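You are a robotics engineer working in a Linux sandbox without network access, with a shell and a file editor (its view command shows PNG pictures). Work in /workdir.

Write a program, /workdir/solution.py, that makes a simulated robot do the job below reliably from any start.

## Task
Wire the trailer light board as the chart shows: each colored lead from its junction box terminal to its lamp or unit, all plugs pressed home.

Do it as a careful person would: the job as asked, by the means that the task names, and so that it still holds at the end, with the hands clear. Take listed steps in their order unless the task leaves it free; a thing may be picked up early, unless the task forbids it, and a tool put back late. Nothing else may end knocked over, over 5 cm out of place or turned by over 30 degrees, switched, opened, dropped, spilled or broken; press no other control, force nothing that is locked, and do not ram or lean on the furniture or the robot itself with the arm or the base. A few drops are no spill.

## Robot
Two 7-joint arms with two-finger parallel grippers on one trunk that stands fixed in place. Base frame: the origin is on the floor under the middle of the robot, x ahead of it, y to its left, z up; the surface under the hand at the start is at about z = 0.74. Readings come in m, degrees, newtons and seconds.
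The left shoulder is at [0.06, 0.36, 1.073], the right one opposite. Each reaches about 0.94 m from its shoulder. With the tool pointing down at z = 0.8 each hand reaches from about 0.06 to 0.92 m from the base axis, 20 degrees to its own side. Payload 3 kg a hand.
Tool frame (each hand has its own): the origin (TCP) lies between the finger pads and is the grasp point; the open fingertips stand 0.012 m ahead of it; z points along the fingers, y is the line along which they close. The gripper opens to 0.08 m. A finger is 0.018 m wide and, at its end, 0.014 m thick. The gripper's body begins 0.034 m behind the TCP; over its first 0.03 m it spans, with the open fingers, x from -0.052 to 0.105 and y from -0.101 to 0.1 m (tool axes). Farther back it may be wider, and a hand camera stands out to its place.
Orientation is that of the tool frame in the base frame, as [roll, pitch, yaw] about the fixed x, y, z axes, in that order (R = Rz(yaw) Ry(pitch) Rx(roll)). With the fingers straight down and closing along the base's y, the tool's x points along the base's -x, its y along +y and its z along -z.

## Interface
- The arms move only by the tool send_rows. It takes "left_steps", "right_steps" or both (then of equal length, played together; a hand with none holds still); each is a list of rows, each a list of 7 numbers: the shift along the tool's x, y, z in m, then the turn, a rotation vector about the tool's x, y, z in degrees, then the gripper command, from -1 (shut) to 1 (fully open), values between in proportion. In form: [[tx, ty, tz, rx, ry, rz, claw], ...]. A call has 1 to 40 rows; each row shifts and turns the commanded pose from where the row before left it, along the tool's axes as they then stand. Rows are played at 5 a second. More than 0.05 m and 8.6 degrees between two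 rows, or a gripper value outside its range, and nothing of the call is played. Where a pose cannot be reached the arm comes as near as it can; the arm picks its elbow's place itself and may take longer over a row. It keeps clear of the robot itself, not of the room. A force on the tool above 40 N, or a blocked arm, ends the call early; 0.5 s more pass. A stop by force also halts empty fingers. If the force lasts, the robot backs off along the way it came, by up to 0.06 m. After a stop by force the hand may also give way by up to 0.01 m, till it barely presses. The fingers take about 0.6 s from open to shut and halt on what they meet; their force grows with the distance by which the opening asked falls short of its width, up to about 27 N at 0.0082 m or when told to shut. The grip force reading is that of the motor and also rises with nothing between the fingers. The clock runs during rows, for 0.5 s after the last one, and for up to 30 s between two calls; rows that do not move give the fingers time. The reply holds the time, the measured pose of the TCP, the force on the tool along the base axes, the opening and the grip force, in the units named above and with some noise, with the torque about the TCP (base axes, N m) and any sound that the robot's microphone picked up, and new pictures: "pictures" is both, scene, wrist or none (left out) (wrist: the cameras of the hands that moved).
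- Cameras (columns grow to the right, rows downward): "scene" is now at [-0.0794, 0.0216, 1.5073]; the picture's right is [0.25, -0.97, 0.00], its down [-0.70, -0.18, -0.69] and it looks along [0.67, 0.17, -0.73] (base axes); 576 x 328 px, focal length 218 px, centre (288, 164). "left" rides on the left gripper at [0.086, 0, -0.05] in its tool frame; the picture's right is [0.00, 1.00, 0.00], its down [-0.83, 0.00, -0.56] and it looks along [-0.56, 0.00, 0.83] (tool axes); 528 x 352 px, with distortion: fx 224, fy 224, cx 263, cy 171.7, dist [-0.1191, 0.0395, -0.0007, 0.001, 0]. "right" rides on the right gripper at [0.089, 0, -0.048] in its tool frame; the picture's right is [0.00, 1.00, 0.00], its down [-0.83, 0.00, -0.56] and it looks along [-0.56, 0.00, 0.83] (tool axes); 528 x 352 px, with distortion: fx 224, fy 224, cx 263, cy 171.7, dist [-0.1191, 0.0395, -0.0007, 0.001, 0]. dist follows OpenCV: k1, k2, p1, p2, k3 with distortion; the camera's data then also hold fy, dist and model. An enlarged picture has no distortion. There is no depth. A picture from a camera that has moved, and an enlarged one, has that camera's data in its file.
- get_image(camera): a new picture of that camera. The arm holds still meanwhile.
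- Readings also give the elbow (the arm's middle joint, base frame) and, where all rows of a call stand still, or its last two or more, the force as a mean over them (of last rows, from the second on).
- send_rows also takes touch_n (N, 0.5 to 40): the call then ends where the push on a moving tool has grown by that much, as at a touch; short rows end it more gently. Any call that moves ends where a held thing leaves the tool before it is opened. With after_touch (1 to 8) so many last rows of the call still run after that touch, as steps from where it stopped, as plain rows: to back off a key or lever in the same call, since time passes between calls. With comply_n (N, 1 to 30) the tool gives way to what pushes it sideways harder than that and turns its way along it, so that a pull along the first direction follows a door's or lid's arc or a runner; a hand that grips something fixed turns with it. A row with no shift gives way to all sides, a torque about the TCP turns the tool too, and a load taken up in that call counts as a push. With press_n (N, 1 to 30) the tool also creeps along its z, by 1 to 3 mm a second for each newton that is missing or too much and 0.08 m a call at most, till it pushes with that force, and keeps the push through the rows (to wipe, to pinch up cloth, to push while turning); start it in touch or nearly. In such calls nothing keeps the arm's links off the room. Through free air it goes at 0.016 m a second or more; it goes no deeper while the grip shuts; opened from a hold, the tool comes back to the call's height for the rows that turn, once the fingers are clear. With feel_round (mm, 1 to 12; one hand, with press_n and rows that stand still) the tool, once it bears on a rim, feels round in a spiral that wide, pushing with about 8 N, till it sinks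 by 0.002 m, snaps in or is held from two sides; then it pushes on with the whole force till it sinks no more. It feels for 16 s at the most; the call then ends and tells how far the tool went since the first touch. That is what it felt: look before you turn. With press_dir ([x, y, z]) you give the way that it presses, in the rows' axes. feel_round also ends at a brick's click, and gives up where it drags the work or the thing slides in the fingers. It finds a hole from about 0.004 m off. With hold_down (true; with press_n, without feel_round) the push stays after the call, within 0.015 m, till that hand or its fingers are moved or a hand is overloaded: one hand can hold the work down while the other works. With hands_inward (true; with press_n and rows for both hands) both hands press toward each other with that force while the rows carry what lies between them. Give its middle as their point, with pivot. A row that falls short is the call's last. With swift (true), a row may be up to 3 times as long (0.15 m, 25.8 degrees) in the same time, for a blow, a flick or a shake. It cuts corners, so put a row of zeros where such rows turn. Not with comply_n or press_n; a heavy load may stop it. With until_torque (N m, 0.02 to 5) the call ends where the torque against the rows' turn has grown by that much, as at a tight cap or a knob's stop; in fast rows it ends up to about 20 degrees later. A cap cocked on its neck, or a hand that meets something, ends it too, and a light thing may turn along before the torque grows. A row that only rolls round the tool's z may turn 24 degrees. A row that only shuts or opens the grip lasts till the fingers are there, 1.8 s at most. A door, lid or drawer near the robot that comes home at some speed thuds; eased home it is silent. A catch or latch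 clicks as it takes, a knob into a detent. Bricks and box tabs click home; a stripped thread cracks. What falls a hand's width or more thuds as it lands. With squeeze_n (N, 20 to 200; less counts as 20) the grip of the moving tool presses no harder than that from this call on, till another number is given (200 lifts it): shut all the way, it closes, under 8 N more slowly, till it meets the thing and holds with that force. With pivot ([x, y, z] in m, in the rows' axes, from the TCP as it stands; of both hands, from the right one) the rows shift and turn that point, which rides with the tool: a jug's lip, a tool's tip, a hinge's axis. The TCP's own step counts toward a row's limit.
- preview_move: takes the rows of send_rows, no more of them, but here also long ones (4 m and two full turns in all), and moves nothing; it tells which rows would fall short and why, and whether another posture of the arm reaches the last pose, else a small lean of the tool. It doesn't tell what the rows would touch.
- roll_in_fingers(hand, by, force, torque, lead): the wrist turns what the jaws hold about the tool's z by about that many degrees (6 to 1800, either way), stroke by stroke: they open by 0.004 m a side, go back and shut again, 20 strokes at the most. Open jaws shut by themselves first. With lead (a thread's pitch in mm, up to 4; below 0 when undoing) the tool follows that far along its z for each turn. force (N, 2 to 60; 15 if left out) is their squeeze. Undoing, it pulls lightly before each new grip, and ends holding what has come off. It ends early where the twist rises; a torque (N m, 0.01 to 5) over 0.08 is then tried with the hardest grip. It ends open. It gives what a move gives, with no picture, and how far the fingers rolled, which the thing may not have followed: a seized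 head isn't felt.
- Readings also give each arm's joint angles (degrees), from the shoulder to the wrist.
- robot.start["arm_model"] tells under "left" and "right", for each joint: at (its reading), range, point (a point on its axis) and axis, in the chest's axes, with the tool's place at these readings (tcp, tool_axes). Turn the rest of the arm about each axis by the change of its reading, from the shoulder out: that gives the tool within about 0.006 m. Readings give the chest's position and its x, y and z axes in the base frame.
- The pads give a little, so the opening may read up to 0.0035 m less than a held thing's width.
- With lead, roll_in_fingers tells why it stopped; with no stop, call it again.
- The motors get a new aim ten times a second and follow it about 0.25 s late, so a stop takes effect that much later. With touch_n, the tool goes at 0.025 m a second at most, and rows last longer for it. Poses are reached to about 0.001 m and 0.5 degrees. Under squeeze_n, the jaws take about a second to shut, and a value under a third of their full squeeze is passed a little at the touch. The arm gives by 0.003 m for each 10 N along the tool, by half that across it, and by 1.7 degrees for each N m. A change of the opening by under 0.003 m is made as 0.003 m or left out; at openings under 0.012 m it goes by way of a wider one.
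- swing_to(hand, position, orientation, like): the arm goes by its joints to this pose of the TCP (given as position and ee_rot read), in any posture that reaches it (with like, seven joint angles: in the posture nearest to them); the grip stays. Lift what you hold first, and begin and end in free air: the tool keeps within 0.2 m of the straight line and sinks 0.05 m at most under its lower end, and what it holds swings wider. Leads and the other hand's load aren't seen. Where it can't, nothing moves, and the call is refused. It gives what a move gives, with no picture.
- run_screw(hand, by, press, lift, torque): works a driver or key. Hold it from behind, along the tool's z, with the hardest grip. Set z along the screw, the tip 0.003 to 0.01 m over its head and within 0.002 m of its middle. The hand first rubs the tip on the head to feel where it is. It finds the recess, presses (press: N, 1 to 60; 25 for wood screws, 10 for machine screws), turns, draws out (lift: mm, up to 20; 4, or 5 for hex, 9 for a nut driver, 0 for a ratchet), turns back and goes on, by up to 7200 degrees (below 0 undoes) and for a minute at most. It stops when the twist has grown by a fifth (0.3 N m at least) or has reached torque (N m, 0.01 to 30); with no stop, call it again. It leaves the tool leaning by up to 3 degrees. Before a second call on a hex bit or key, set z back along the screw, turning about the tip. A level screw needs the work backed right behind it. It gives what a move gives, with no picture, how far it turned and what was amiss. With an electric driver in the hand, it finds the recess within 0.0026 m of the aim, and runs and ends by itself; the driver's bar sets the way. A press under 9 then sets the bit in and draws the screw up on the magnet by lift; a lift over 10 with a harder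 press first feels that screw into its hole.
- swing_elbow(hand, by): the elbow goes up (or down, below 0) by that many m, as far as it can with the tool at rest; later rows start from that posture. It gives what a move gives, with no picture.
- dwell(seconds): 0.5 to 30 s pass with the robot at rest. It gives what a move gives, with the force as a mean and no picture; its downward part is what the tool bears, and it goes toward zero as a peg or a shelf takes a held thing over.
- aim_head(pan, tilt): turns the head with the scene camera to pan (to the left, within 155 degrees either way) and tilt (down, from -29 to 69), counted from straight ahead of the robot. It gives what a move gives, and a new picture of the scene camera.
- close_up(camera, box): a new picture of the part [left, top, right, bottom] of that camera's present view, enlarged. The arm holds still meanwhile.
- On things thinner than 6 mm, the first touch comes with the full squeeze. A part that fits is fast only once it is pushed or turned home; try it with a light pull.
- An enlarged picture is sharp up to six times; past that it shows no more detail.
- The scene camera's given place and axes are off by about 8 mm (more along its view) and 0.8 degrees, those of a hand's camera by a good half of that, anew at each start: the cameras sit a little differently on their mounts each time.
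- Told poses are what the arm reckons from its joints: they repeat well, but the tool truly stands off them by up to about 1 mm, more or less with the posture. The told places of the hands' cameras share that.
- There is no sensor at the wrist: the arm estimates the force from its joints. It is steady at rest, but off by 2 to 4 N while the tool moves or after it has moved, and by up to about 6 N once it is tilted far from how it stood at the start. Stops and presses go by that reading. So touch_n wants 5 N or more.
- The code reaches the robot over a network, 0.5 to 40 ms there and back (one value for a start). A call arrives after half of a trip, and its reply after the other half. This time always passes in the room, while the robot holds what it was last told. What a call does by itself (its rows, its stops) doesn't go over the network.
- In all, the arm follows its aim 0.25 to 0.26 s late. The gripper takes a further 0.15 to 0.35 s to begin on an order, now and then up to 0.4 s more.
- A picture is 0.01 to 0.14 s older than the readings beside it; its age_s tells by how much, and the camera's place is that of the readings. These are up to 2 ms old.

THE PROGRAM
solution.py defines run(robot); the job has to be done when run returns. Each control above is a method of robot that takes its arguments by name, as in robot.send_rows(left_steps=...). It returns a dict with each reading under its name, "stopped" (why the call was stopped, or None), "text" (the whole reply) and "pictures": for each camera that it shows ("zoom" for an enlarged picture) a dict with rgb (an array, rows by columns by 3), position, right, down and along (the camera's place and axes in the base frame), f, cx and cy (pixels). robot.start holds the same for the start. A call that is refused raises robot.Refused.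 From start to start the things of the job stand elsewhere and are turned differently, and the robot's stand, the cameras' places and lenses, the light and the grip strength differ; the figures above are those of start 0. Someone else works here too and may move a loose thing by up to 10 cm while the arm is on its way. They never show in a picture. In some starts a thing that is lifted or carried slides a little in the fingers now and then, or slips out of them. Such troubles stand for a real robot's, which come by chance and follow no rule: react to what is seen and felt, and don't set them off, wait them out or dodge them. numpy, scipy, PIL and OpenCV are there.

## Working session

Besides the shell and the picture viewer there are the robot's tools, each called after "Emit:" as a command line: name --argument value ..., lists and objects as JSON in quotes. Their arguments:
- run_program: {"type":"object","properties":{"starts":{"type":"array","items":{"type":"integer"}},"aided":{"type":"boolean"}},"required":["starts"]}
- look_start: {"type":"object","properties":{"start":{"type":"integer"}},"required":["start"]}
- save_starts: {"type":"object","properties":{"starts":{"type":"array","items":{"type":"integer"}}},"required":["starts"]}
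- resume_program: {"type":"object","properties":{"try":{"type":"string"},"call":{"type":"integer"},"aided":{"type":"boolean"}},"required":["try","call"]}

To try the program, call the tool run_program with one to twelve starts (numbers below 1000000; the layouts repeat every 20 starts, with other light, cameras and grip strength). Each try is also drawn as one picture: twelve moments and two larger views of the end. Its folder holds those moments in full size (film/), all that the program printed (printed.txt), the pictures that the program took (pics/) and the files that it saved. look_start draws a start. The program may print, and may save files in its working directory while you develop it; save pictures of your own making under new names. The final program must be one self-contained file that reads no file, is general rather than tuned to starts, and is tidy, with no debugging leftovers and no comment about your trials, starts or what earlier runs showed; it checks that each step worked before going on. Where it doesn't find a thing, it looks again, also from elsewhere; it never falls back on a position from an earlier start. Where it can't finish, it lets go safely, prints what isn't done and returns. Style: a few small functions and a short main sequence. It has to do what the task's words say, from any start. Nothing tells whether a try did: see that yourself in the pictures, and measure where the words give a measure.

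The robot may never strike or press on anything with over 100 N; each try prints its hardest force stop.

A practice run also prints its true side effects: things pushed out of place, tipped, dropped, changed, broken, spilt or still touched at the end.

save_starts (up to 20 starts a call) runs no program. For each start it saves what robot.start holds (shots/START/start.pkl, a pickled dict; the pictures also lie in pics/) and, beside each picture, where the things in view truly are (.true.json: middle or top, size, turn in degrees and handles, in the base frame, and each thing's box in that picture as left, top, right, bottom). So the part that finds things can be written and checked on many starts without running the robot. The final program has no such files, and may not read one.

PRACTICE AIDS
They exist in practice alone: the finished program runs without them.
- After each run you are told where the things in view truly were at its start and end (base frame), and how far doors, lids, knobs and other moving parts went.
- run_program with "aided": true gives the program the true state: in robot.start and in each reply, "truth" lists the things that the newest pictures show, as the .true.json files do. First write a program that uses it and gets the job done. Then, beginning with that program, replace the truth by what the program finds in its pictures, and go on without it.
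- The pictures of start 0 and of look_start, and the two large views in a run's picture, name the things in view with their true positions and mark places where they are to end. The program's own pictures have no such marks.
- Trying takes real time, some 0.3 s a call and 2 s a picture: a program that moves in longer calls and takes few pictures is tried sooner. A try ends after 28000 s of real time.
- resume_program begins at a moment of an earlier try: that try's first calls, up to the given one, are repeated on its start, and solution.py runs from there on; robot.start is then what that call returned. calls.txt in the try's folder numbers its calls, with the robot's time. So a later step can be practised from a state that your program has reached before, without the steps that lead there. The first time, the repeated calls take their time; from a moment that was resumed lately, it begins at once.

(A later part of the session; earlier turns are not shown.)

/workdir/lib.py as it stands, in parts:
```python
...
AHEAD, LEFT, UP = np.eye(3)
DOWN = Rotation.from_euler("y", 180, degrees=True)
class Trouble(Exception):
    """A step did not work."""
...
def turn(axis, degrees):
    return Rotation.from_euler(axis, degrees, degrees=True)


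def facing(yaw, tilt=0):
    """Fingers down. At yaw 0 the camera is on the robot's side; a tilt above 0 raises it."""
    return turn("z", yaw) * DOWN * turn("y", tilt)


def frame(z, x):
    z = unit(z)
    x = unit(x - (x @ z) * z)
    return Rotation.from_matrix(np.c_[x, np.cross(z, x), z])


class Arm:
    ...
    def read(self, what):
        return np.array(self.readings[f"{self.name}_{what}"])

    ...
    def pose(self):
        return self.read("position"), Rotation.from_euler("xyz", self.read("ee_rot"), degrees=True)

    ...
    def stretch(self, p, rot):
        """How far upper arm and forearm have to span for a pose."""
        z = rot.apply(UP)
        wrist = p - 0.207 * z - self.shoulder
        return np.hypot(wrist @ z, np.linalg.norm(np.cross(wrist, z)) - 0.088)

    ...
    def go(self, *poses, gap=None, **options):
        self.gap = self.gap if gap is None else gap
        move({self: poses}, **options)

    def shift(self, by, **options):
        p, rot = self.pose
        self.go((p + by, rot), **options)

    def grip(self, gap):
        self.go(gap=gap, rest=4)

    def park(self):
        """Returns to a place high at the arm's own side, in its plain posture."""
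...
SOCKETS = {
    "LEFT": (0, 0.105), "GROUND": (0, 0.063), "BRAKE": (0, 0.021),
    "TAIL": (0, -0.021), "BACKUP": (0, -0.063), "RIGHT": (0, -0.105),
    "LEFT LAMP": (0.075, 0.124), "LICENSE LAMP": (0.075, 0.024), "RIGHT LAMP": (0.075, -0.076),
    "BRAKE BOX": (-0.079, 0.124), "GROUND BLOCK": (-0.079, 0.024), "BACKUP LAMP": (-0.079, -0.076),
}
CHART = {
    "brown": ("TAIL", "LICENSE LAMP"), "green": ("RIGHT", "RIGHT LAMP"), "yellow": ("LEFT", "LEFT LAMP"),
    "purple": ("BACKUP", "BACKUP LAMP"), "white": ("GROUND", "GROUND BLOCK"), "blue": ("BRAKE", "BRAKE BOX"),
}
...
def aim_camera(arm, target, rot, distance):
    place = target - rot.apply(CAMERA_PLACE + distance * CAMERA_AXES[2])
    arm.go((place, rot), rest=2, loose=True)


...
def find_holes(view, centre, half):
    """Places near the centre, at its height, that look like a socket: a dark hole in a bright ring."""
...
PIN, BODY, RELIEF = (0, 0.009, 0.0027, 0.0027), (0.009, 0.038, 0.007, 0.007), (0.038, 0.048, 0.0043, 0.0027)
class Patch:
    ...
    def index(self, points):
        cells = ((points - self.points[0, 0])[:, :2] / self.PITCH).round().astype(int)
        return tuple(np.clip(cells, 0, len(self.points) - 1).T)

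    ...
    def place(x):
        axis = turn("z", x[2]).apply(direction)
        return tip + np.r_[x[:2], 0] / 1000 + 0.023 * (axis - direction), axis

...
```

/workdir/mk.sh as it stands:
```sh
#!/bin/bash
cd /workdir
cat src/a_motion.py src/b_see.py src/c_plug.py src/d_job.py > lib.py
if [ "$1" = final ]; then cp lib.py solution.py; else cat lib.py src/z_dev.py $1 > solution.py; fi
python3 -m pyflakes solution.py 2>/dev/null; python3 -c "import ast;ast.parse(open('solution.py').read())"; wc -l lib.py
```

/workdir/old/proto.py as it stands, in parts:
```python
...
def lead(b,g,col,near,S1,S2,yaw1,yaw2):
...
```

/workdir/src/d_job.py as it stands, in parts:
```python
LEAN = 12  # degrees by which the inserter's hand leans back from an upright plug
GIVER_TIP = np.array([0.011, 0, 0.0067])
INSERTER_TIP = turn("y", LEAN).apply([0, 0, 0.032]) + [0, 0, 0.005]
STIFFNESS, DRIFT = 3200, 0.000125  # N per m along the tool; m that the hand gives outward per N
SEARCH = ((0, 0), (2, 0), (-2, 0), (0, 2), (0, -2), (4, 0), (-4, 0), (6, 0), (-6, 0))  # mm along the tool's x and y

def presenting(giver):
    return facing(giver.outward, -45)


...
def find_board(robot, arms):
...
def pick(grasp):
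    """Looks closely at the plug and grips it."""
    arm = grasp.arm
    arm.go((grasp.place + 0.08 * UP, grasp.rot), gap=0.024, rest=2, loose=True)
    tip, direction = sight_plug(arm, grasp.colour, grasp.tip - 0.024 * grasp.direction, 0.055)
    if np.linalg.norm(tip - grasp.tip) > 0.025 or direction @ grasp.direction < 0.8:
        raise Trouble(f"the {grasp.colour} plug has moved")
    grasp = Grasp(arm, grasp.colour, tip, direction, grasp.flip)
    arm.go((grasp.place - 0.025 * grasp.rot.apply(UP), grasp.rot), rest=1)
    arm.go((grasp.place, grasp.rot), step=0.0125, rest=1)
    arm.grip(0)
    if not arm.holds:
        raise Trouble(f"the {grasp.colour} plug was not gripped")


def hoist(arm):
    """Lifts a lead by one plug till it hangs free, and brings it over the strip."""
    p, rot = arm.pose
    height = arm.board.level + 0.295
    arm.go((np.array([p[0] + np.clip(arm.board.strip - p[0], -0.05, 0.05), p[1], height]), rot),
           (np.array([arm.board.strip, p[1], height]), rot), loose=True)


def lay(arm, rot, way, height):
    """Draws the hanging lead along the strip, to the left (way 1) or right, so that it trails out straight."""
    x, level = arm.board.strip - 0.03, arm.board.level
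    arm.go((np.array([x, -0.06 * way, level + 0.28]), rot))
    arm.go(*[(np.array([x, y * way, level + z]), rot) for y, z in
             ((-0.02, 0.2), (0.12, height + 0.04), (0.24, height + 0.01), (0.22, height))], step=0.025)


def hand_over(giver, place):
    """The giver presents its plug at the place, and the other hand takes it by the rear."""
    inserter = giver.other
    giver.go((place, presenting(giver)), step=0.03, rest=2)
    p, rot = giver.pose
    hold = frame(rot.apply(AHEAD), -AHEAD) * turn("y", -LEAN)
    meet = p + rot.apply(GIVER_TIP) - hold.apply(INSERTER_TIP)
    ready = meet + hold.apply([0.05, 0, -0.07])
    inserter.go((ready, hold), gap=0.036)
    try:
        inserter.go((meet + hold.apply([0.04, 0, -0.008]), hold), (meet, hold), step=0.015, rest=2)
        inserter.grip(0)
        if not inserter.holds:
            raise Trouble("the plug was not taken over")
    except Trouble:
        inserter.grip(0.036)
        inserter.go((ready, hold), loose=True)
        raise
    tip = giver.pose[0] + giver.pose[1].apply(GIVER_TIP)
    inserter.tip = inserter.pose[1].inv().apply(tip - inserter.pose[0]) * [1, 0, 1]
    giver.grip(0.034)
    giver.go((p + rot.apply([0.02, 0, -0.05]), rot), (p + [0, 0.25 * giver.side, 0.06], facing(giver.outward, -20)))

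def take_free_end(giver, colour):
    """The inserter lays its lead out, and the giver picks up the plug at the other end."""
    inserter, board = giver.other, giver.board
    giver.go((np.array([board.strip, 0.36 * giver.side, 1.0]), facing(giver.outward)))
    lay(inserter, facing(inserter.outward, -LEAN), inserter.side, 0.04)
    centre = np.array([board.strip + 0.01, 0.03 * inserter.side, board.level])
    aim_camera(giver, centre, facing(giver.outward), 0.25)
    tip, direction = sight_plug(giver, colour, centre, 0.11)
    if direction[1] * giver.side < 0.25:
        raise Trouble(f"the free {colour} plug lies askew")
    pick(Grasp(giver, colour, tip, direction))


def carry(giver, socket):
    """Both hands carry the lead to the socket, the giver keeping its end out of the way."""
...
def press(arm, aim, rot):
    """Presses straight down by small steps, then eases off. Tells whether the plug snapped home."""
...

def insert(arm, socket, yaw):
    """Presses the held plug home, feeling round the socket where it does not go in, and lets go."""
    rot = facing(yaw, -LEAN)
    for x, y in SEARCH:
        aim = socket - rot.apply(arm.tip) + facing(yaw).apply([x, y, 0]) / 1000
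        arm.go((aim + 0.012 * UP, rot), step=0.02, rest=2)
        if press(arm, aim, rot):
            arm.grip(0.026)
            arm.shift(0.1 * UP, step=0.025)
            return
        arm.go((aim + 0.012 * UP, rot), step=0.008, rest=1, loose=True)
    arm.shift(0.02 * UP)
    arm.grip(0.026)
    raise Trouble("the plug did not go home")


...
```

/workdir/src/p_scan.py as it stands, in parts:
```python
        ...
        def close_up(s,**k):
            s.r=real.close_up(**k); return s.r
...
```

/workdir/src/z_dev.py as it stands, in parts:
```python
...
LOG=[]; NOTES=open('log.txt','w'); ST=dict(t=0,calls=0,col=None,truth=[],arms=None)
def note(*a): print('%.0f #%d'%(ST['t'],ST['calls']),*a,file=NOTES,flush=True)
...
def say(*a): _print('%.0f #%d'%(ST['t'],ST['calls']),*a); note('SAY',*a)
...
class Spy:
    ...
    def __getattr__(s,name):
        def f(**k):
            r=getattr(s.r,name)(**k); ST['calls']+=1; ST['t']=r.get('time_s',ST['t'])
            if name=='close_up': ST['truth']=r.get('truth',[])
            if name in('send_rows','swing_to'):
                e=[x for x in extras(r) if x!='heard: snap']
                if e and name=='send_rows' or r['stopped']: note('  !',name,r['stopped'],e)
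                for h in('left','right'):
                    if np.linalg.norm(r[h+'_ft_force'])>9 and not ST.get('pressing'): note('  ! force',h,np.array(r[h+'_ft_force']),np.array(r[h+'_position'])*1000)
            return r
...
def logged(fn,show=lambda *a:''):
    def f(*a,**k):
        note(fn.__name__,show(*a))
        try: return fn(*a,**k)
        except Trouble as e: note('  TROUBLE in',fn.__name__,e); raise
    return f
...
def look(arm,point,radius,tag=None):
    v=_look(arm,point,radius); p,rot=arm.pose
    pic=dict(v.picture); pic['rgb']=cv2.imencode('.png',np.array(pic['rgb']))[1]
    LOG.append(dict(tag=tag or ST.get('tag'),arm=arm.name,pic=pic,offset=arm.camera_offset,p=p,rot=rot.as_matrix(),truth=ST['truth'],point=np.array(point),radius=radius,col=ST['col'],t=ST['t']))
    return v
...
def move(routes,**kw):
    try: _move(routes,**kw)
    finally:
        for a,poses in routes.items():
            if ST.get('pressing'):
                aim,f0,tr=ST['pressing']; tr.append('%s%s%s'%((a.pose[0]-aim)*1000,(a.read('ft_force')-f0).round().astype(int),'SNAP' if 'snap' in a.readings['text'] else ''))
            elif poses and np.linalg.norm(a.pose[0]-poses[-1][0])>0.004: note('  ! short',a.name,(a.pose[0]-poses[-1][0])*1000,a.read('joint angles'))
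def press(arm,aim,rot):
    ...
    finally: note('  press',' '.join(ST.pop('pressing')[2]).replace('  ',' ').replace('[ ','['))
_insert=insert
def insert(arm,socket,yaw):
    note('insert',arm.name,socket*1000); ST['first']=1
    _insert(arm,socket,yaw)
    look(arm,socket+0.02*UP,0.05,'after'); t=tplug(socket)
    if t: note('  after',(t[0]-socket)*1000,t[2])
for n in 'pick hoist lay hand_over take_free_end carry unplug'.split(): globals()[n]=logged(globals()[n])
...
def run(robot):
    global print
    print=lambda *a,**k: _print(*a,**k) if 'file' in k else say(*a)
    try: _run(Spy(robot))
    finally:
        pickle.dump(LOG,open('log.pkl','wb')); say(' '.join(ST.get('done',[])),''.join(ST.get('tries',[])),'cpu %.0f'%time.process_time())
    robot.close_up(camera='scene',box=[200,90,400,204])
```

```bash
cd /workdir; cp src/d_job.py old/d_job_016.py; python3 - <<'E'
s=open('src/d_job.py').read()
def cut(s,a,b,new):
    i=s.index(a); j=s.index(b,i) if b else len(s)
    return s[:i]+new+s[j:]
s=s.replace('''SEARCH = (''','''RETREAT = np.array([[-0.035, 0, 0.025], [-0.05, 0, 0.12]])  # takes the fingers out of a cord that loops behind them
SEARCH = (''')
s=s.replace('''    arm = grasp.arm
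    arm.go((grasp.place + 0.08''','''    arm = grasp.arm
    arm.go((grasp.place + 0.08''')
s=s.replace('''        raise Trouble(f"the {grasp.colour} plug was not gripped")
''','''        raise Trouble(f"the {grasp.colour} plug was not gripped")
    arm.tip = GIVER_TIP * [grasp.flip, 1, 1]
''')
s=cut(s,'def hoist','def take_free_end','''def hoist(arm):
    """Lifts a lead by one plug till it hangs free, and brings it over the strip."""
    (x, y, z), rot = arm.pose
    strip, height = arm.board.strip, min(z + 0.29, arm.board.level + 0.38)
    arm.go((np.array([x + np.clip(strip - x, -0.05, 0.05), y, height]), rot), (np.array([strip, y, height]), rot),
           loose=True)


def lay(arm, tilt):
    """Draws the hanging lead along the strip so that it trails out straight."""
    x, way, low = arm.board.strip - 0.03, arm.side * np.sign(arm.tip[0]), arm.board.level + arm.tip[2] + 0.004
    rot = facing(arm.outward, tilt)
    arm.go((np.array([x, -0.06 * way, arm.board.level + 0.28]), rot))
    arm.go(*[(np.array([x, y * way, low + z]), rot) for y, z in ((-0.02, 0.17), (0.12, 0.04), (0.24, 0.01), (0.22, 0))],
           step=0.025)


def hand_over(giver, place):
    """The giver presents its plug at the place, and the other hand takes it by the rear."""
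    inserter = giver.other
    giver.go((place, presenting(giver)), step=0.03, rest=2)
    p, rot = giver.pose
    hold = frame(rot.apply(AHEAD), -AHEAD) * turn("y", -LEAN)
    meet = p + rot.apply(GIVER_TIP) - hold.apply(INSERTER_TIP)
    inserter.go((meet + hold.apply([0.05, 0, -0.07]), hold), gap=0.036, rest=2)
    inserter.go((meet + hold.apply([0.04, 0, -0.008]), hold), (meet, hold), step=0.015, rest=2)
    inserter.grip(0)
    if not inserter.holds:
        inserter.grip(0.036)
        raise Trouble("the plug was not taken over")
    tip = giver.pose[0] + giver.pose[1].apply(GIVER_TIP)
    inserter.tip = inserter.pose[1].inv().apply(tip - inserter.pose[0]) * [1, 0, 1]
    giver.grip(0.034)
    giver.go((p + rot.apply([0.02, 0, -0.05]), rot), (p + [0, 0.25 * giver.side, 0.06], facing(giver.outward, -20)))


''')
s=s.replace("lay(inserter, facing(inserter.outward, -LEAN), inserter.side, 0.04)","lay(inserter, -LEAN)")
s=cut(s,'def insert',None,'''def insert(arm, name, yaw):
    """Presses the held plug home, feeling round the socket where it does not go in, and opens the hand."""
    rot = facing(yaw, -LEAN)
    for x, y in SEARCH:
        aim = arm.board.sockets[name] - rot.apply(arm.tip) + facing(yaw).apply([x, y, 0]) / 1000
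        arm.go((aim + 0.012 * UP, rot), step=0.02, rest=2)
        if press(arm, aim, rot):
            arm.grip(0.026)
            return
        arm.go((aim + 0.012 * UP, rot), step=0.008, rest=1, loose=True)
    raise Trouble(f"the plug did not go home in {name}")


def wire(giver, colour, seated):
    """Wires the lead that the giver has picked up."""
    inserter, (terminal, lamp) = giver.other, CHART[colour]
    first, second = inserter.board.sockets[terminal], inserter.board.sockets[lamp]
    hoist(giver)
    hand_over(giver, np.array([giver.board.strip, 0.06 * giver.side, giver.board.level + 0.275]))
    take_free_end(giver, colour)
    carry(giver, first)
    insert(inserter, terminal, inserter.outward)
    seated.add(terminal)
    p, rot = inserter.pose
    inserter.go((p + 0.1 * UP, rot), (first + [-0.1, 0.13 * inserter.side, 0.2], rot), step=0.025)
    hand_over(giver, first + [-0.09, 0.05 * giver.side, 0.14])
    giver.park()
    rot = facing(0, -LEAN)
    inserter.go(((first + second) / 2 + 0.15 * UP, rot), (second + 0.1 * UP, rot), step=0.025)
    insert(inserter, lamp, 0)
    seated.add(lamp)
    inserter.go(*[(inserter.pose[0] + by, rot) for by in RETREAT], step=0.012)


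def unplug(arms, name, seated):
    """Pulls the plug out of a socket."""
    rot = facing(0, -LEAN)
    arm = min(arms, key=lambda arm: arm.stretch(arm.board.sockets[name], rot))
    seat = arm.board.sockets[name] - PIN[1] * UP - rot.apply(INSERTER_TIP)
    arm.go((seat + RETREAT[1] + 0.08 * UP, rot), gap=0.028, rest=2)
    arm.go(*[(seat + by, rot) for by in (RETREAT[1], RETREAT[0], 0)], step=0.012, rest=2)
    arm.grip(0)
    if not arm.holds:
        raise Trouble(f"the plug in {name} was not gripped")
    arm.tip = INSERTER_TIP
    arm.shift(0.03 * UP, step=0.004, rest=2)
    seated.remove(name)


def clear_hands(arms, tethered=False):
    """Lets go and parks both hands. A lead that is held and not plugged in is first laid in the strip."""
    for arm in sorted(arms, key=lambda arm: arm.holds):
        with suppress(Trouble):
            if arm.holds and not (tethered or arm.other.holds):
                hoist(arm)
                lay(arm, 0)
        with suppress(Trouble):
            if arm.gap < 0.026:
                arm.grip(0.026)
            if arm.pose[0][2] < 1.03:
                arm.shift(arm.pose[1].apply([0.02, 0, -0.1]), step=0.02, loose=True)
        with suppress(Trouble):
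            arm.park()


def empty_sockets(arms):
    """The sockets whose holes show from any of three sides."""
    arm = min(arms, key=lambda arm: arm.stretch(arm.board.middle, DOWN))
    empty = set()
    for yaw, tilt in ((0, 0), (-0.3, 20), (0.8, 10)):
        aim_camera(arm, arm.board.middle, facing(yaw * arm.outward, tilt), 0.3)
        holes = find_holes(look(arm, arm.board.middle, 0.14), arm.board.middle, 0.15)
        empty |= {name for name, place in arm.board.sockets.items()
                  if np.any(np.linalg.norm(holes - place, axis=1) < 0.0025)}
    arm.park()
    return empty


def unwired(seated, ends=(0, 1)):
    """The colours whose leads are plugged in at that many ends."""
    return [colour for colour, names in CHART.items() if len(seated.intersection(names)) in ends]


def wire_all(arms, seated):
    """Wires lead after lead. One that is left with a single end plugged in is taken out and begun again."""
    tried = []
    for _ in range(40):
        if not unwired(seated):
            return
        try:
            if unwired(seated, [1]):
                unplug(arms, *seated.intersection(CHART[unwired(seated, [1])[0]]), seated)
            else:
                grasp = choose_grasp(arms, unwired(seated), tried)
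                tried.append(grasp)
                grasp.arm.go((np.r_[grasp.place[:2], 1.0], grasp.rot), loose=True)
                pick(grasp)
                if grasp.direct:
                    wire(grasp.arm, grasp.colour, seated)
        except Trouble as trouble:
            print(trouble)
        clear_hands(arms, tethered=bool(unwired(seated, [1])))
        if seated:
            seated -= empty_sockets(arms)


def run(robot):
    readings, seated = dict(robot.start), set()
    arms = left, right = [Arm(robot, readings, name) for name in ("left", "right")]
    left.other, right.other = right, left
    try:
        clear_hands(arms)
        find_board(robot, arms)
        wire_all(arms, seated)
    except (Trouble, robot.Refused) as trouble:
        print(trouble)
        clear_hands(arms, tethered=True)
    if unwired(seated):
        print("Not wired:", ", ".join(unwired(seated)))
''')
open('src/d_job.py','w').write(s)

s=open('src/z_dev.py').read()
s=cut(s,'_faw=','_press=','''_choose=choose_grasp
def choose_grasp(*a):
    pickle.dump(LOG,open('log.pkl','wb')); g=_choose(*a)
    ST['col']=g.colour; note('=====',g.colour,g.arm.name,(g.tip-g.arm.board.middle)*1000,'flip',g.flip,'lean %.0f'%np.degrees(g.lean),'direct' if g.direct else 'relay')
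    return g
_wire=wire
def wire(g,colour,seated):
    ST['seated']=seated; _wire(g,colour,seated); ST.setdefault('done',[]).append(colour[:2]+':'+g.other.name[0])
    look(g.other,g.other.board.sockets[CHART[colour][1]]+0.02*UP,0.06,'after')
_empty=empty_sockets
def empty_sockets(arms):
    ST['tag']='inspect'; e=_empty(arms); s=ST.get('seated',set())
    note('inspect: hidden',set(SOCKETS)-e-s)
    if e&s: say('came out:',e&s)
    return e
''')
s=cut(s,'_insert=','_run=','''_insert=insert
def insert(arm,name,yaw):
    note('insert',arm.name,name); ST['first']=1
    _insert(arm,name,yaw)
for n in 'pick hoist lay hand_over take_free_end carry unplug clear_hands'.split(): globals()[n]=logged(globals()[n])
''')
s=s.replace("np.linalg.norm(a.pose[0]-poses[-1][0])>0.004","np.linalg.norm(a.pose[0]-poses[-1][0])>0.008")
s=s.replace("if e and name=='send_rows' or r['stopped']: note","if any('pop' in x for x in e): say('POP')\n                if e and name=='send_rows' or r['stopped']: note")
s=s.replace("    robot.close_up(camera='scene',box=[200,90,400,204])\n","    robot.close_up(camera='scene',box=[210,100,390,203])\n")
open('src/z_dev.py','w').write(s)
E
./mk.sh
```

```text
671 lib.py
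```

Emit:
run_program --starts '[61,42,43,44,45,46,50,53,54,55,57,58]' --aided true

```text
start 61: the program ran to its end; ended at 992 s after 579 calls; force stops 0; side effects: none; picture: runs/019_start61/film.png
truly, at the start (base frame, m): yellow lead middle [0.515, -0.341, 0.743]; yellow plug middle [0.526, -0.211, 0.747], turned -2.0 degrees; yellow plug middle [0.504, -0.472, 0.747], turned 172.0 degrees; white lead middle [0.562, 0.306, 0.743]; white plug middle [0.547, 0.436, 0.747], turned 7.0 degrees; white plug middle [0.576, 0.176, 0.747], turned -174.0 degrees; blue lead middle [0.56, -0.357, 0.743]; blue plug middle [0.568, -0.227, 0.747], turned 0.0 degrees; blue plug middle [0.552, -0.488, 0.747], turned 174.0 degrees; brown lead middle [0.765, 0.251, 0.743]; brown plug middle [0.72, 0.373, 0.747], turned 21.0 degrees; brown plug middle [0.81, 0.128, 0.747], turned -160.0 degrees; purple lead middle [0.78, -0.378, 0.743]; purple plug middle [0.752, -0.251, 0.747], turned 15.0 degrees; purple plug middle [0.808, -0.506, 0.747], turned -171.0 degrees; green lead middle [0.637, 0.354, 0.743]
truly, at the end (base frame, m): yellow lead middle [0.7, 0.125, 0.83]; yellow plug middle [0.729, 0.104, 0.797], turned 137.0 degrees; yellow plug middle [0.655, 0.085, 0.796], turned 175.0 degrees; white lead middle [0.62, 0.04, 0.843]; white plug middle [0.655, 0.043, 0.797], turned 9.0 degrees; white plug middle [0.576, 0.004, 0.798], turned 46.0 degrees; blue lead middle [0.613, 0.055, 0.847]; blue plug middle [0.575, 0.104, 0.797], turned 122.0 degrees; blue plug middle [0.655, 0.001, 0.796], turned 177.0 degrees; brown lead middle [0.709, -0.045, 0.833]; brown plug middle [0.655, -0.041, 0.797], turned 8.0 degrees; brown plug middle [0.73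, 0.004, 0.796], turned 49.0 degrees; purple lead middle [0.633, -0.106, 0.842]; purple plug middle [0.576, -0.096, 0.797], turned 124.0 degrees; purple plug middle [0.655, -0.083, 0.797], turned 178.0 degrees; green lead middle [0.711, -0.139, 0.84]
992 #578 br:r gr:r ye:l pu:l wh:r bl:l ++++++++++++ cpu 76

start 42: the program ran to its end; ended at 1180 s after 688 calls; force stops 0; side effects: none; picture: runs/019_start42/film.png
truly, at the start (base frame, m): yellow lead middle [0.695, -0.332, 0.743]; yellow plug middle [0.693, -0.201, 0.747], turned 4.0 degrees; yellow plug middle [0.696, -0.463, 0.747], turned 177.0 degrees; white lead middle [0.614, 0.376, 0.743]; white plug middle [0.61, 0.507, 0.747], turned 2.0 degrees; white plug middle [0.617, 0.245, 0.747], turned -179.0 degrees; blue lead middle [0.546, -0.272, 0.743]; blue plug middle [0.51, -0.146, 0.747], turned 19.0 degrees; blue plug middle [0.582, -0.398, 0.747], turned -166.0 degrees; brown lead middle [0.783, 0.403, 0.743]; brown plug middle [0.809, 0.531, 0.747], turned -11.0 degrees; brown plug middle [0.757, 0.274, 0.747], turned 168.0 degrees; purple lead middle [0.756, -0.321, 0.743]; purple plug middle [0.728, -0.193, 0.747], turned 15.0 degrees; purple plug middle [0.785, -0.449, 0.747], turned -171.0 degrees; green lead middle [0.557, 0.384, 0.743]
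truly, at the end (base frame, m): yellow lead middle [0.752, 0.175, 0.83]; yellow plug middle [0.78, 0.154, 0.796], turned 123.0 degrees; yellow plug middle [0.705, 0.136, 0.797], turned 175.0 degrees; white lead middle [0.684, 0.063, 0.848]; white plug middle [0.625, 0.054, 0.797], turned 121.0 degrees; white plug middle [0.705, 0.094, 0.796], turned -171.0 degrees; blue lead middle [0.664, 0.105, 0.843]; blue plug middle [0.626, 0.154, 0.797], turned 128.0 degrees; blue plug middle [0.705, 0.052, 0.797], turned 175.0 degrees; brown lead middle [0.749, 0.06, 0.825]; brown plug middle [0.779, 0.054, 0.797], turned 122.0 degrees; brown plug middle [0.705, 0.01, 0.797], turned -172.0 degrees; purple lead middle [0.681, -0.056, 0.843]; purple plug middle [0.625, -0.046, 0.798], turned 121.0 degrees; purple plug middle [0.705, -0.032, 0.796], turned 179.0 degrees; green lead middle [0.761, -0.09, 0.837]
316 #175 the brown plug has moved
1180 #687 bl:l br:l gr:r ye:l pu:l wh:l ++++++++++++ cpu 112

start 43: the program ran to its end; ended at 2247 s after 1466 calls; force stops 21, the hardest at 58 N; side effects: none; picture: runs/019_start43/film.png
truly, at the start (base frame, m): yellow lead middle [0.65, -0.319, 0.743]; yellow plug middle [0.653, -0.189, 0.747], turned 2.0 degrees; yellow plug middle [0.647, -0.45, 0.747], turned 175.0 degrees; white lead middle [0.544, 0.348, 0.743]; white plug middle [0.592, 0.469, 0.747], turned -21.0 degrees; white plug middle [0.494, 0.227, 0.747], turned 157.0 degrees; blue lead middle [0.508, -0.325, 0.743]; blue plug middle [0.477, -0.198, 0.747], turned 17.0 degrees; blue plug middle [0.54, -0.452, 0.747], turned -169.0 degrees; brown lead middle [0.72, 0.405, 0.743]; brown plug middle [0.708, 0.535, 0.747], turned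 6.0 degrees; brown plug middle [0.731, 0.274, 0.747], turned -176.0 degrees; purple lead middle [0.697, -0.318, 0.743]; purple plug middle [0.711, -0.188, 0.747], turned -3.0 degrees; purple plug middle [0.685, -0.448, 0.747], turned 171.0 degrees; green lead middle [0.64, 0.398, 0.743]
truly, at the end (base frame, m): yellow lead middle [0.704, 0.165, 0.811]; yellow plug middle [0.73, 0.154, 0.797], turned 125.0 degrees; yellow plug middle [0.653, 0.134, 0.798], turned 169.0 degrees; white lead middle [0.623, 0.089, 0.828]; white plug middle [0.655, 0.093, 0.797], turned 10.0 degrees; white plug middle [0.576, 0.054, 0.797], turned 47.0 degrees; blue lead middle [0.631, 0.112, 0.837]; blue plug middle [0.576, 0.154, 0.796], turned 134.0 degrees; blue plug middle [0.655, 0.051, 0.797], turned -132.0 degrees; brown lead middle [0.708, 0.004, 0.833]; brown plug middle [0.655, 0.009, 0.797], turned 6.0 degrees; brown plug middle [0.73, 0.054, 0.796], turned 42.0 degrees; purple lead middle [0.634, -0.056, 0.842]; purple plug middle [0.576, -0.046, 0.797], turned 128.0 degrees; purple plug middle [0.655, -0.033, 0.797], turned 177.0 degrees; green lead middle [0.71, -0.09, 0.843]
gs are from after the stop); the commanded pose is now the measured one
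1482 #925 a move was stopped: stopped in row 4 (left hand): the force on the tool passed its limit at 51 N (the readings are from after the stop); the commanded pose is now the measured one
1526 #957 a move was stopped: stopped in row 3 (left hand): the force on the tool passed its limit at 40 N (the readings are from after the stop); the commanded pose is now the measured one
1570 #989 a move was stopped: stopped in row 3 (left hand): the force on the tool passed its limit at 40 N (the readings are from after the stop); the commanded pose is now the measured one
1612 #1022 a move was stopped: stopped in row 4 (left hand): the force on the tool passed its limit at 53 N (the readings are from after the stop); the commanded pose is now the measured one
1656 #1055 a move was stopped: stopped in row 4 (left hand): the force on the tool passed its limit at 42 N (the readings are from after the stop); the commanded pose is now the measured one
1702 #1088 a move was stopped: stopped in row 4 (left hand): the force on the tool passed its limit at 54 N (the readings are from after the stop); the commanded pose is now the measured one
1744 #1121 a move was stopped: stopped in row 4 (left hand): the force on the tool passed its limit at 47 N (the readings are from after the stop); the commanded pose is now the measured one
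1786 #1154 a move was stopped: stopped in row 4 (left hand): the force on the tool passed its limit at 53 N (the readings are from after the stop); the commanded pose is now the measured one
1827 #1187 a move was stopped: stopped in row 4 (left hand): the force on the tool passed its limit at 50 N (the readings are from after the stop); the commanded pose is now the measured one
1871 #1221 the blue plug was not gripped
1924 #1257 a move was stopped: stopped in row 5 (left hand): the held thing left the tool; the commanded pose is now the measured one
1973 #1292 a move was stopped: stopped in row 3 (left hand): the force on the tool passed its limit at 41 N (the readings are from after the stop); the commanded pose is now the measured one
2022 #1328 a move was stopped: stopped in row 4 (left hand): the held thing left the tool; the commanded pose is now the measured one
2068 #1362 a move was stopped: stopped in row 9 (left hand): the held thing left the tool; the commanded pose is now the measured one
2118 #1396 POP
2247 #1465 br:r gr:r ye:l pu:l wh:r bl:r +++++++++++++ cpu 188

start 44: the program ran to its end; ended at 1110 s after 654 calls; force stops 0; side effects: none; picture: runs/019_start44/film.png
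truly, at the start (base frame, m): yellow lead middle [0.528, -0.183, 0.743]; yellow plug middle [0.488, -0.058, 0.747], turned 21.0 degrees; yellow plug middle [0.569, -0.307, 0.747], turned -166.0 degrees; white lead middle [0.53, 0.444, 0.743]; white plug middle [0.552, 0.573, 0.747], turned -9.0 degrees; white plug middle [0.507, 0.315, 0.747], turned 169.0 degrees; blue lead middle [0.516, -0.267, 0.743]; blue plug middle [0.463, -0.148, 0.747], turned 27.0 degrees; blue plug middle [0.568, -0.387, 0.747], turned -159.0 degrees; brown lead middle [0.753, 0.425, 0.743]; brown plug middle [0.713, 0.549, 0.747], turned 18.0 degrees; brown plug middle [0.793, 0.3, 0.747], turned -163.0 degrees; purple lead middle [0.711, -0.281, 0.743]; purple plug middle [0.726, -0.151, 0.747], turned -3.0 degrees; purple plug middle [0.697, -0.411, 0.747], turned 170.0 degrees; green lead middle [0.609, 0.453, 0.743]
truly, at the end (base frame, m): yellow lead middle [0.703, 0.223, 0.828]; yellow plug middle [0.729, 0.204, 0.798], turned 122.0 degrees; yellow plug middle [0.655, 0.185, 0.798], turned 172.0 degrees; white lead middle [0.635, 0.112, 0.846]; white plug middle [0.575, 0.104, 0.797], turned 95.0 degrees; white plug middle [0.655, 0.143, 0.797], turned -135.0 degrees; blue lead middle [0.635, 0.16, 0.822]; blue plug middle [0.655, 0.102, 0.797], turned 5.0 degrees; blue plug middle [0.576, 0.204, 0.796], turned 55.0 degrees; brown lead middle [0.701, 0.107, 0.82]; brown plug middle [0.729, 0.104, 0.797], turned 133.0 degrees; brown plug middle [0.655, 0.059, 0.796], turned -171.0 degrees; purple lead middle [0.631, -0.007, 0.844]; purple plug middle [0.575, 0.004, 0.797], turned 121.0 degrees; purple plug middle [0.655, 0.017, 0.798], turned 172.0 degrees; green lead middle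 [0.71, -0.04, 0.839]
1110 #653 bl:r br:l gr:r ye:l pu:l wh:l ++++++++++++ cpu 96

start 45: the program ran to its end; ended at 1097 s after 644 calls; force stops 0; side effects: none; picture: runs/019_start45/film.png
truly, at the start (base frame, m): yellow lead middle [0.644, -0.243, 0.743]; yellow plug middle [0.638, -0.112, 0.747], turned 6.0 degrees; yellow plug middle [0.652, -0.374, 0.747], turned 180.0 degrees; white lead middle [0.48, 0.482, 0.743]; white plug middle [0.474, 0.612, 0.747], turned 3.0 degrees; white plug middle [0.486, 0.351, 0.747], turned -178.0 degrees; blue lead middle [0.512, -0.17, 0.743]; brown lead middle [0.68, 0.483, 0.743]; brown plug middle [0.672, 0.614, 0.747], turned 4.0 degrees; brown plug middle [0.687, 0.353, 0.747], turned -178.0 degrees; purple lead middle [0.73, -0.242, 0.743]; purple plug middle [0.7, -0.115, 0.747], turned 16.0 degrees; purple plug middle [0.761, -0.369, 0.747], turned -170.0 degrees; green lead middle [0.758, 0.468, 0.743]; green plug middle [0.773, 0.598, 0.747], turned -6.0 degrees; green plug middle [0.742, 0.339, 0.747], turned 173.0 degrees
truly, at the end (base frame, m): yellow lead middle [0.703, 0.274, 0.829]; yellow plug middle [0.73, 0.254, 0.796], turned 130.0 degrees; yellow plug middle [0.655, 0.235, 0.798], turned 173.0 degrees; white lead middle [0.639, 0.16, 0.819]; white plug middle [0.577, 0.154, 0.798], turned 113.0 degrees; white plug middle [0.655, 0.193, 0.796], turned -157.0 degrees; blue lead middle [0.617, 0.208, 0.849]; blue plug middle [0.576, 0.254, 0.798], turned 131.0 degrees; blue plug middle [0.655, 0.151, 0.796], turned 175.0 degrees; brown lead middle [0.7, 0.16, 0.829]; brown plug middle [0.73, 0.154, 0.796], turned 172.0 degrees; brown plug middle [0.655, 0.11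, 0.797], turned 172.0 degrees; purple lead middle [0.634, 0.044, 0.843]; purple plug middle [0.576, 0.054, 0.797], turned 125.0 degrees; purple plug middle [0.655, 0.067, 0.797], turned 178.0 degrees; green lead middle [0.71, 0.011, 0.84]
1097 #643 br:l gr:r ye:l pu:l wh:l bl:l ++++++++++++ cpu 100

start 46: the program ran to its end; ended at 1231 s after 732 calls; force stops 0; side effects: none; picture: runs/019_start46/film.png
truly, at the start (base frame, m): yellow lead middle [0.696, -0.308, 0.743]; yellow plug middle [0.693, -0.177, 0.747], turned 4.0 degrees; yellow plug middle [0.7, -0.439, 0.747], turned 178.0 degrees; white lead middle [0.562, 0.377, 0.743]; white plug middle [0.535, 0.505, 0.747], turned 12.0 degrees; white plug middle [0.588, 0.249, 0.747], turned -169.0 degrees; blue lead middle [0.557, -0.198, 0.743]; blue plug middle [0.499, -0.081, 0.747], turned 30.0 degrees; blue plug middle [0.615, -0.315, 0.747], turned -156.0 degrees; brown lead middle [0.785, 0.389, 0.743]; brown plug middle [0.804, 0.518, 0.747], turned -8.0 degrees; brown plug middle [0.765, 0.259, 0.747], turned 171.0 degrees; purple lead middle [0.813, -0.306, 0.743]; purple plug middle [0.77, -0.182, 0.747], turned 22.0 degrees; purple plug middle [0.856, -0.429, 0.747], turned -164.0 degrees; green lead middle [0.677, 0.413, 0.743]
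truly, at the end (base frame, m): yellow lead middle [0.752, 0.174, 0.829]; yellow plug middle [0.78, 0.154, 0.796], turned 126.0 degrees; yellow plug middle [0.705, 0.135, 0.797], turned 179.0 degrees; white lead middle [0.684, 0.063, 0.842]; white plug middle [0.626, 0.054, 0.797], turned 153.0 degrees; white plug middle [0.705, 0.093, 0.797], turned -167.0 degrees; blue lead middle [0.664, 0.105, 0.845]; blue plug middle [0.626, 0.154, 0.796], turned 125.0 degrees; blue plug middle [0.705, 0.052, 0.796], turned 178.0 degrees; brown lead middle [0.75, 0.058, 0.824]; brown plug middle [0.78, 0.054, 0.797], turned 123.0 degrees; brown plug middle [0.705, 0.009, 0.797], turned -174.0 degrees; purple lead middle [0.675, -0.025, 0.843]; purple plug middle [0.705, -0.033, 0.797], turned 0.0 degrees; purple plug middle [0.626, -0.046, 0.796], turned 27.0 degrees; green lead middle [0.761, -0.089, 0.834]
308 #173 the brown plug has moved
1231 #731 bl:l br:l gr:r ye:l pu:r wh:l ++++++++++++ cpu 117

start 50: the program ran to its end; ended at 1103 s after 643 calls; force stops 0; side effects: none; picture: runs/019_start50/film.png
truly, at the start (base frame, m): yellow lead middle [0.697, -0.3, 0.743]; yellow plug middle [0.703, -0.169, 0.747], turned 1.0 degrees; yellow plug middle [0.692, -0.43, 0.747], turned 174.0 degrees; white lead middle [0.55, 0.39, 0.743]; white plug middle [0.573, 0.519, 0.747], turned -9.0 degrees; white plug middle [0.527, 0.261, 0.747], turned 169.0 degrees; blue lead middle [0.636, -0.328, 0.743]; blue plug middle [0.652, -0.198, 0.747], turned -4.0 degrees; blue plug middle [0.62, -0.458, 0.747], turned 171.0 degrees; brown lead middle [0.855, 0.268, 0.743]; brown plug middle [0.851, 0.398, 0.747], turned 3.0 degrees; brown plug middle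 [0.859, 0.137, 0.747], turned -179.0 degrees; purple lead middle [0.749, -0.344, 0.743]; purple plug middle [0.764, -0.214, 0.747], turned -3.0 degrees; purple plug middle [0.735, -0.474, 0.747], turned 170.0 degrees; green lead middle [0.602, 0.371, 0.743]
truly, at the end (base frame, m): yellow lead middle [0.753, 0.174, 0.828]; yellow plug middle [0.78, 0.154, 0.796], turned 124.0 degrees; yellow plug middle [0.705, 0.135, 0.798], turned 176.0 degrees; white lead middle [0.686, 0.062, 0.821]; white plug middle [0.626, 0.054, 0.797], turned 112.0 degrees; white plug middle [0.706, 0.092, 0.797], turned -151.0 degrees; blue lead middle [0.668, 0.111, 0.852]; blue plug middle [0.626, 0.154, 0.798], turned 122.0 degrees; blue plug middle [0.705, 0.051, 0.797], turned 177.0 degrees; brown lead middle [0.75, 0.06, 0.818]; brown plug middle [0.78, 0.054, 0.797], turned 49.0 degrees; brown plug middle [0.705, 0.01, 0.797], turned -92.0 degrees; purple lead middle [0.683, -0.056, 0.845]; purple plug middle [0.625, -0.046, 0.798], turned 117.0 degrees; purple plug middle [0.705, -0.033, 0.797], turned 177.0 degrees; green lead middle [0.761, -0.089, 0.84]
1103 #642 br:l gr:r ye:l pu:l wh:l bl:l ++++++++++++ cpu 101

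start 53: the program ran to its end; ended at 1167 s after 686 calls; force stops 0; side effects: none; picture: runs/019_start53/film.png
truly, at the start (base frame, m): yellow lead middle [0.8, -0.157, 0.743]; yellow plug middle [0.805, -0.026, 0.747], turned 1.0 degrees; yellow plug middle [0.796, -0.287, 0.747], turned 175.0 degrees; white lead middle [0.529, 0.434, 0.743]; white plug middle [0.543, 0.564, 0.747], turned -6.0 degrees; white plug middle [0.513, 0.304, 0.747], turned 173.0 degrees; blue lead middle [0.549, -0.059, 0.743]; blue plug middle [0.516, 0.067, 0.747], turned 18.0 degrees; blue plug middle [0.582, -0.186, 0.747], turned -168.0 degrees; brown lead middle [0.777, 0.551, 0.743]; brown plug middle [0.8, 0.679, 0.747], turned -9.0 degrees; brown plug middle [0.754, 0.422, 0.747], turned 169.0 degrees; purple lead middle [0.677, -0.175, 0.743]; purple plug middle [0.728, -0.054, 0.747], turned -20.0 degrees; purple plug middle [0.627, -0.295, 0.747], turned 154.0 degrees; green lead middle [0.575, 0.466, 0.743]
truly, at the end (base frame, m): yellow lead middle [0.753, 0.324, 0.827]; yellow plug middle [0.78, 0.304, 0.796], turned 128.0 degrees; yellow plug middle [0.705, 0.285, 0.796], turned 173.0 degrees; white lead middle [0.683, 0.211, 0.84]; white plug middle [0.626, 0.204, 0.798], turned 148.0 degrees; white plug middle [0.705, 0.243, 0.796], turned -175.0 degrees; blue lead middle [0.664, 0.254, 0.842]; blue plug middle [0.626, 0.304, 0.796], turned 124.0 degrees; blue plug middle [0.705, 0.201, 0.798], turned 171.0 degrees; brown lead middle [0.749, 0.21, 0.826]; brown plug middle [0.78, 0.204, 0.798], turned 119.0 degrees; brown plug middle [0.705, 0.159, 0.797], turned -170.0 degrees; purple lead middle [0.684, 0.093, 0.842]; purple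 plug middle [0.626, 0.104, 0.797], turned 119.0 degrees; purple plug middle [0.705, 0.117, 0.797], turned 174.0 degrees; green lead middle [0.749, 0.118, 0.82]
1167 #685 bl:l wh:l br:l gr:l ye:l pu:l ++++++++++++ cpu 111

start 54: the program ran to its end; ended at 998 s after 583 calls; force stops 0; side effects: none; picture: runs/019_start54/film.png
truly, at the start (base frame, m): yellow lead middle [0.629, -0.394, 0.743]; yellow plug middle [0.633, -0.263, 0.747], turned 2.0 degrees; yellow plug middle [0.627, -0.525, 0.747], turned 175.0 degrees; white lead middle [0.475, 0.297, 0.743]; white plug middle [0.505, 0.424, 0.747], turned -13.0 degrees; white plug middle [0.443, 0.17, 0.747], turned 166.0 degrees; blue lead middle [0.531, -0.318, 0.743]; blue plug middle [0.475, -0.199, 0.747], turned 28.0 degrees; blue plug middle [0.586, -0.436, 0.747], turned -157.0 degrees; brown lead middle [0.743, 0.245, 0.743]; brown plug middle [0.688, 0.364, 0.747], turned 21.0 degrees; brown plug middle [0.798, 0.126, 0.747], turned -156.0 degrees; purple lead middle [0.699, -0.392, 0.743]; purple plug middle [0.683, -0.262, 0.747], turned 10.0 degrees; purple plug middle [0.715, -0.522, 0.747], turned -176.0 degrees; green lead middle [0.69, 0.316, 0.743]
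truly, at the end (base frame, m): yellow lead middle [0.703, 0.124, 0.826]; yellow plug middle [0.73, 0.104, 0.797], turned 126.0 degrees; yellow plug middle [0.655, 0.085, 0.797], turned 177.0 degrees; white lead middle [0.621, 0.04, 0.837]; white plug middle [0.655, 0.043, 0.797], turned 9.0 degrees; white plug middle [0.575, 0.004, 0.797], turned 46.0 degrees; blue lead middle [0.614, 0.058, 0.848]; blue plug middle [0.576, 0.104, 0.797], turned 127.0 degrees; blue plug middle [0.655, 0.001, 0.797], turned 177.0 degrees; brown lead middle [0.709, -0.046, 0.833]; brown plug middle [0.655, -0.041, 0.797], turned -10.0 degrees; brown plug middle [0.73, 0.004, 0.797], turned 60.0 degrees; purple lead middle [0.634, -0.105, 0.84]; purple plug middle [0.576, -0.096, 0.796], turned 131.0 degrees; purple plug middle [0.655, -0.083, 0.797], turned 176.0 degrees; green lead middle [0.71, -0.14, 0.843]
998 #582 wh:r bl:l br:r gr:r ye:l pu:l ++++++++++++ cpu 77

start 55: the program ran to its end; ended at 1023 s after 583 calls; force stops 0; side effects: none; picture: runs/019_start55/film.png
truly, at the start (base frame, m): yellow lead middle [0.516, -0.308, 0.743]; yellow plug middle [0.503, -0.178, 0.747], turned 9.0 degrees; yellow plug middle [0.529, -0.438, 0.747], turned -178.0 degrees; white lead middle [0.485, 0.301, 0.743]; white plug middle [0.513, 0.428, 0.747], turned -12.0 degrees; white plug middle [0.456, 0.173, 0.747], turned 167.0 degrees; blue lead middle [0.492, -0.23, 0.744]; blue plug middle [0.466, -0.102, 0.747], turned 12.0 degrees; blue plug middle [0.515, -0.358, 0.747], turned -159.0 degrees; brown lead middle [0.729, 0.397, 0.743]; brown plug middle [0.711, 0.526, 0.747], turned 9.0 degrees; brown plug middle [0.747, 0.267, 0.747], turned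 -173.0 degrees; purple lead middle [0.698, -0.305, 0.743]; purple plug middle [0.695, -0.174, 0.747], turned 4.0 degrees; purple plug middle [0.702, -0.435, 0.747], turned 178.0 degrees; green lead middle [0.603, 0.412, 0.743]
truly, at the end (base frame, m): yellow lead middle [0.7, 0.177, 0.83]; yellow plug middle [0.729, 0.154, 0.797], turned 116.0 degrees; yellow plug middle [0.655, 0.136, 0.796], turned -150.0 degrees; white lead middle [0.624, 0.089, 0.838]; white plug middle [0.655, 0.093, 0.796], turned 9.0 degrees; white plug middle [0.576, 0.054, 0.796], turned 48.0 degrees; blue lead middle [0.613, 0.107, 0.849]; blue plug middle [0.576, 0.154, 0.796], turned 131.0 degrees; blue plug middle [0.655, 0.051, 0.797], turned 172.0 degrees; brown lead middle [0.708, 0.005, 0.832]; brown plug middle [0.655, 0.009, 0.797], turned 7.0 degrees; brown plug middle [0.73, 0.054, 0.796], turned 47.0 degrees; purple lead middle [0.632, -0.056, 0.843]; purple plug middle [0.575, -0.046, 0.796], turned 133.0 degrees; purple plug middle [0.655, -0.033, 0.796], turned 175.0 degrees; green lead middle [0.71, -0.09, 0.845]
1023 #582 wh:r bl:l ye:l br:r gr:r pu:l ++++++++++++ cpu 77

start 57: the program ran to its end; ended at 2895 s after 1774 calls; force stops 0; side effects: none; picture: runs/019_start57/film.png
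truly, at the start (base frame, m): yellow lead middle [0.737, -0.236, 0.743]; yellow plug middle [0.74, -0.106, 0.747], turned 2.0 degrees; yellow plug middle [0.734, -0.367, 0.747], turned 175.0 degrees; white lead middle [0.614, 0.473, 0.743]; white plug middle [0.66, 0.595, 0.747], turned -20.0 degrees; white plug middle [0.568, 0.35, 0.747], turned 158.0 degrees; blue lead middle [0.666, -0.225, 0.743]; blue plug middle [0.686, -0.096, 0.747], turned -6.0 degrees; blue plug middle [0.646, -0.355, 0.747], turned 169.0 degrees; brown lead middle [0.815, 0.494, 0.743]; brown plug middle [0.792, 0.623, 0.747], turned 11.0 degrees; brown plug middle [0.838, 0.365, 0.747], turned -171.0 degrees; purple lead middle [0.844, -0.212, 0.743]; purple plug middle [0.846, -0.081, 0.747], turned 2.0 degrees; purple plug middle [0.842, -0.343, 0.747], turned 176.0 degrees; green lead middle [0.718, 0.5, 0.743]
truly, at the end (base frame, m): yellow lead middle [0.802, 0.275, 0.827]; yellow plug middle [0.83, 0.255, 0.797], turned 130.0 degrees; yellow plug middle [0.755, 0.236, 0.797], turned 179.0 degrees; white lead middle [0.74, 0.158, 0.821]; white plug middle [0.677, 0.154, 0.796], turned -140.0 degrees; white plug middle [0.756, 0.193, 0.797], turned 84.0 degrees; blue lead middle [0.716, 0.207, 0.849]; blue plug middle [0.676, 0.255, 0.798], turned 122.0 degrees; blue plug middle [0.755, 0.152, 0.797], turned 177.0 degrees; brown lead middle [0.801, 0.162, 0.831]; brown plug middle [0.83, 0.154, 0.797], turned 28.0 degrees; brown plug middle [0.755, 0.11, 0.797], turned -101.0 degrees; purple lead middle [0.735, 0.044, 0.842]; purple plug middle [0.677, 0.054, 0.797], turned 126.0 degrees; purple plug middle [0.755, 0.067, 0.797], turned 179.0 degrees; green lead middle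 [0.441, -0.094, 0.746]
2895 #1773 Not wired: green
2895 #1773 br:l ye:l pu:l wh:l bl:l ++++++++++ cpu 289

start 58: the program ran to its end; ended at 1148 s after 677 calls; force stops 0; side effects: none; picture: runs/019_start58/film.png
truly, at the start (base frame, m): yellow lead middle [0.649, -0.18, 0.743]; yellow plug middle [0.647, -0.049, 0.747], turned 4.0 degrees; yellow plug middle [0.651, -0.311, 0.747], turned 177.0 degrees; white lead middle [0.5, 0.492, 0.743]; white plug middle [0.525, 0.62, 0.747], turned -11.0 degrees; white plug middle [0.474, 0.363, 0.747], turned 168.0 degrees; blue lead middle [0.503, -0.098, 0.743]; blue plug middle [0.46, 0.025, 0.747], turned 22.0 degrees; blue plug middle [0.546, -0.222, 0.747], turned -163.0 degrees; brown lead middle [0.805, 0.504, 0.743]; brown plug middle [0.832, 0.632, 0.747], turned -11.0 degrees; brown plug middle [0.777, 0.376, 0.747], turned 167.0 degrees; purple lead middle [0.736, -0.17, 0.743]; purple plug middle [0.753, -0.04, 0.747], turned -4.0 degrees; purple plug middle [0.721, -0.3, 0.747], turned 169.0 degrees; green lead middle [0.563, 0.547, 0.743]
truly, at the end (base frame, m): yellow lead middle [0.702, 0.323, 0.829]; yellow plug middle [0.73, 0.304, 0.796], turned 129.0 degrees; yellow plug middle [0.655, 0.285, 0.797], turned 178.0 degrees; white lead middle [0.635, 0.21, 0.841]; white plug middle [0.576, 0.204, 0.798], turned 140.0 degrees; white plug middle [0.655, 0.243, 0.797], turned -176.0 degrees; blue lead middle [0.613, 0.255, 0.846]; blue plug middle [0.576, 0.304, 0.797], turned 122.0 degrees; blue plug middle [0.655, 0.201, 0.797], turned 169.0 degrees; brown lead middle [0.701, 0.206, 0.819]; brown plug middle [0.73, 0.204, 0.797], turned 142.0 degrees; brown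 plug middle [0.655, 0.159, 0.797], turned -171.0 degrees; purple lead middle [0.633, 0.093, 0.843]; purple plug middle [0.576, 0.104, 0.797], turned 127.0 degrees; purple plug middle [0.655, 0.117, 0.797], turned 179.0 degrees; green lead middle [0.701, 0.119, 0.82]
1148 #676 bl:l br:l gr:l ye:l pu:l wh:l ++++++++++++ cpu 106
```

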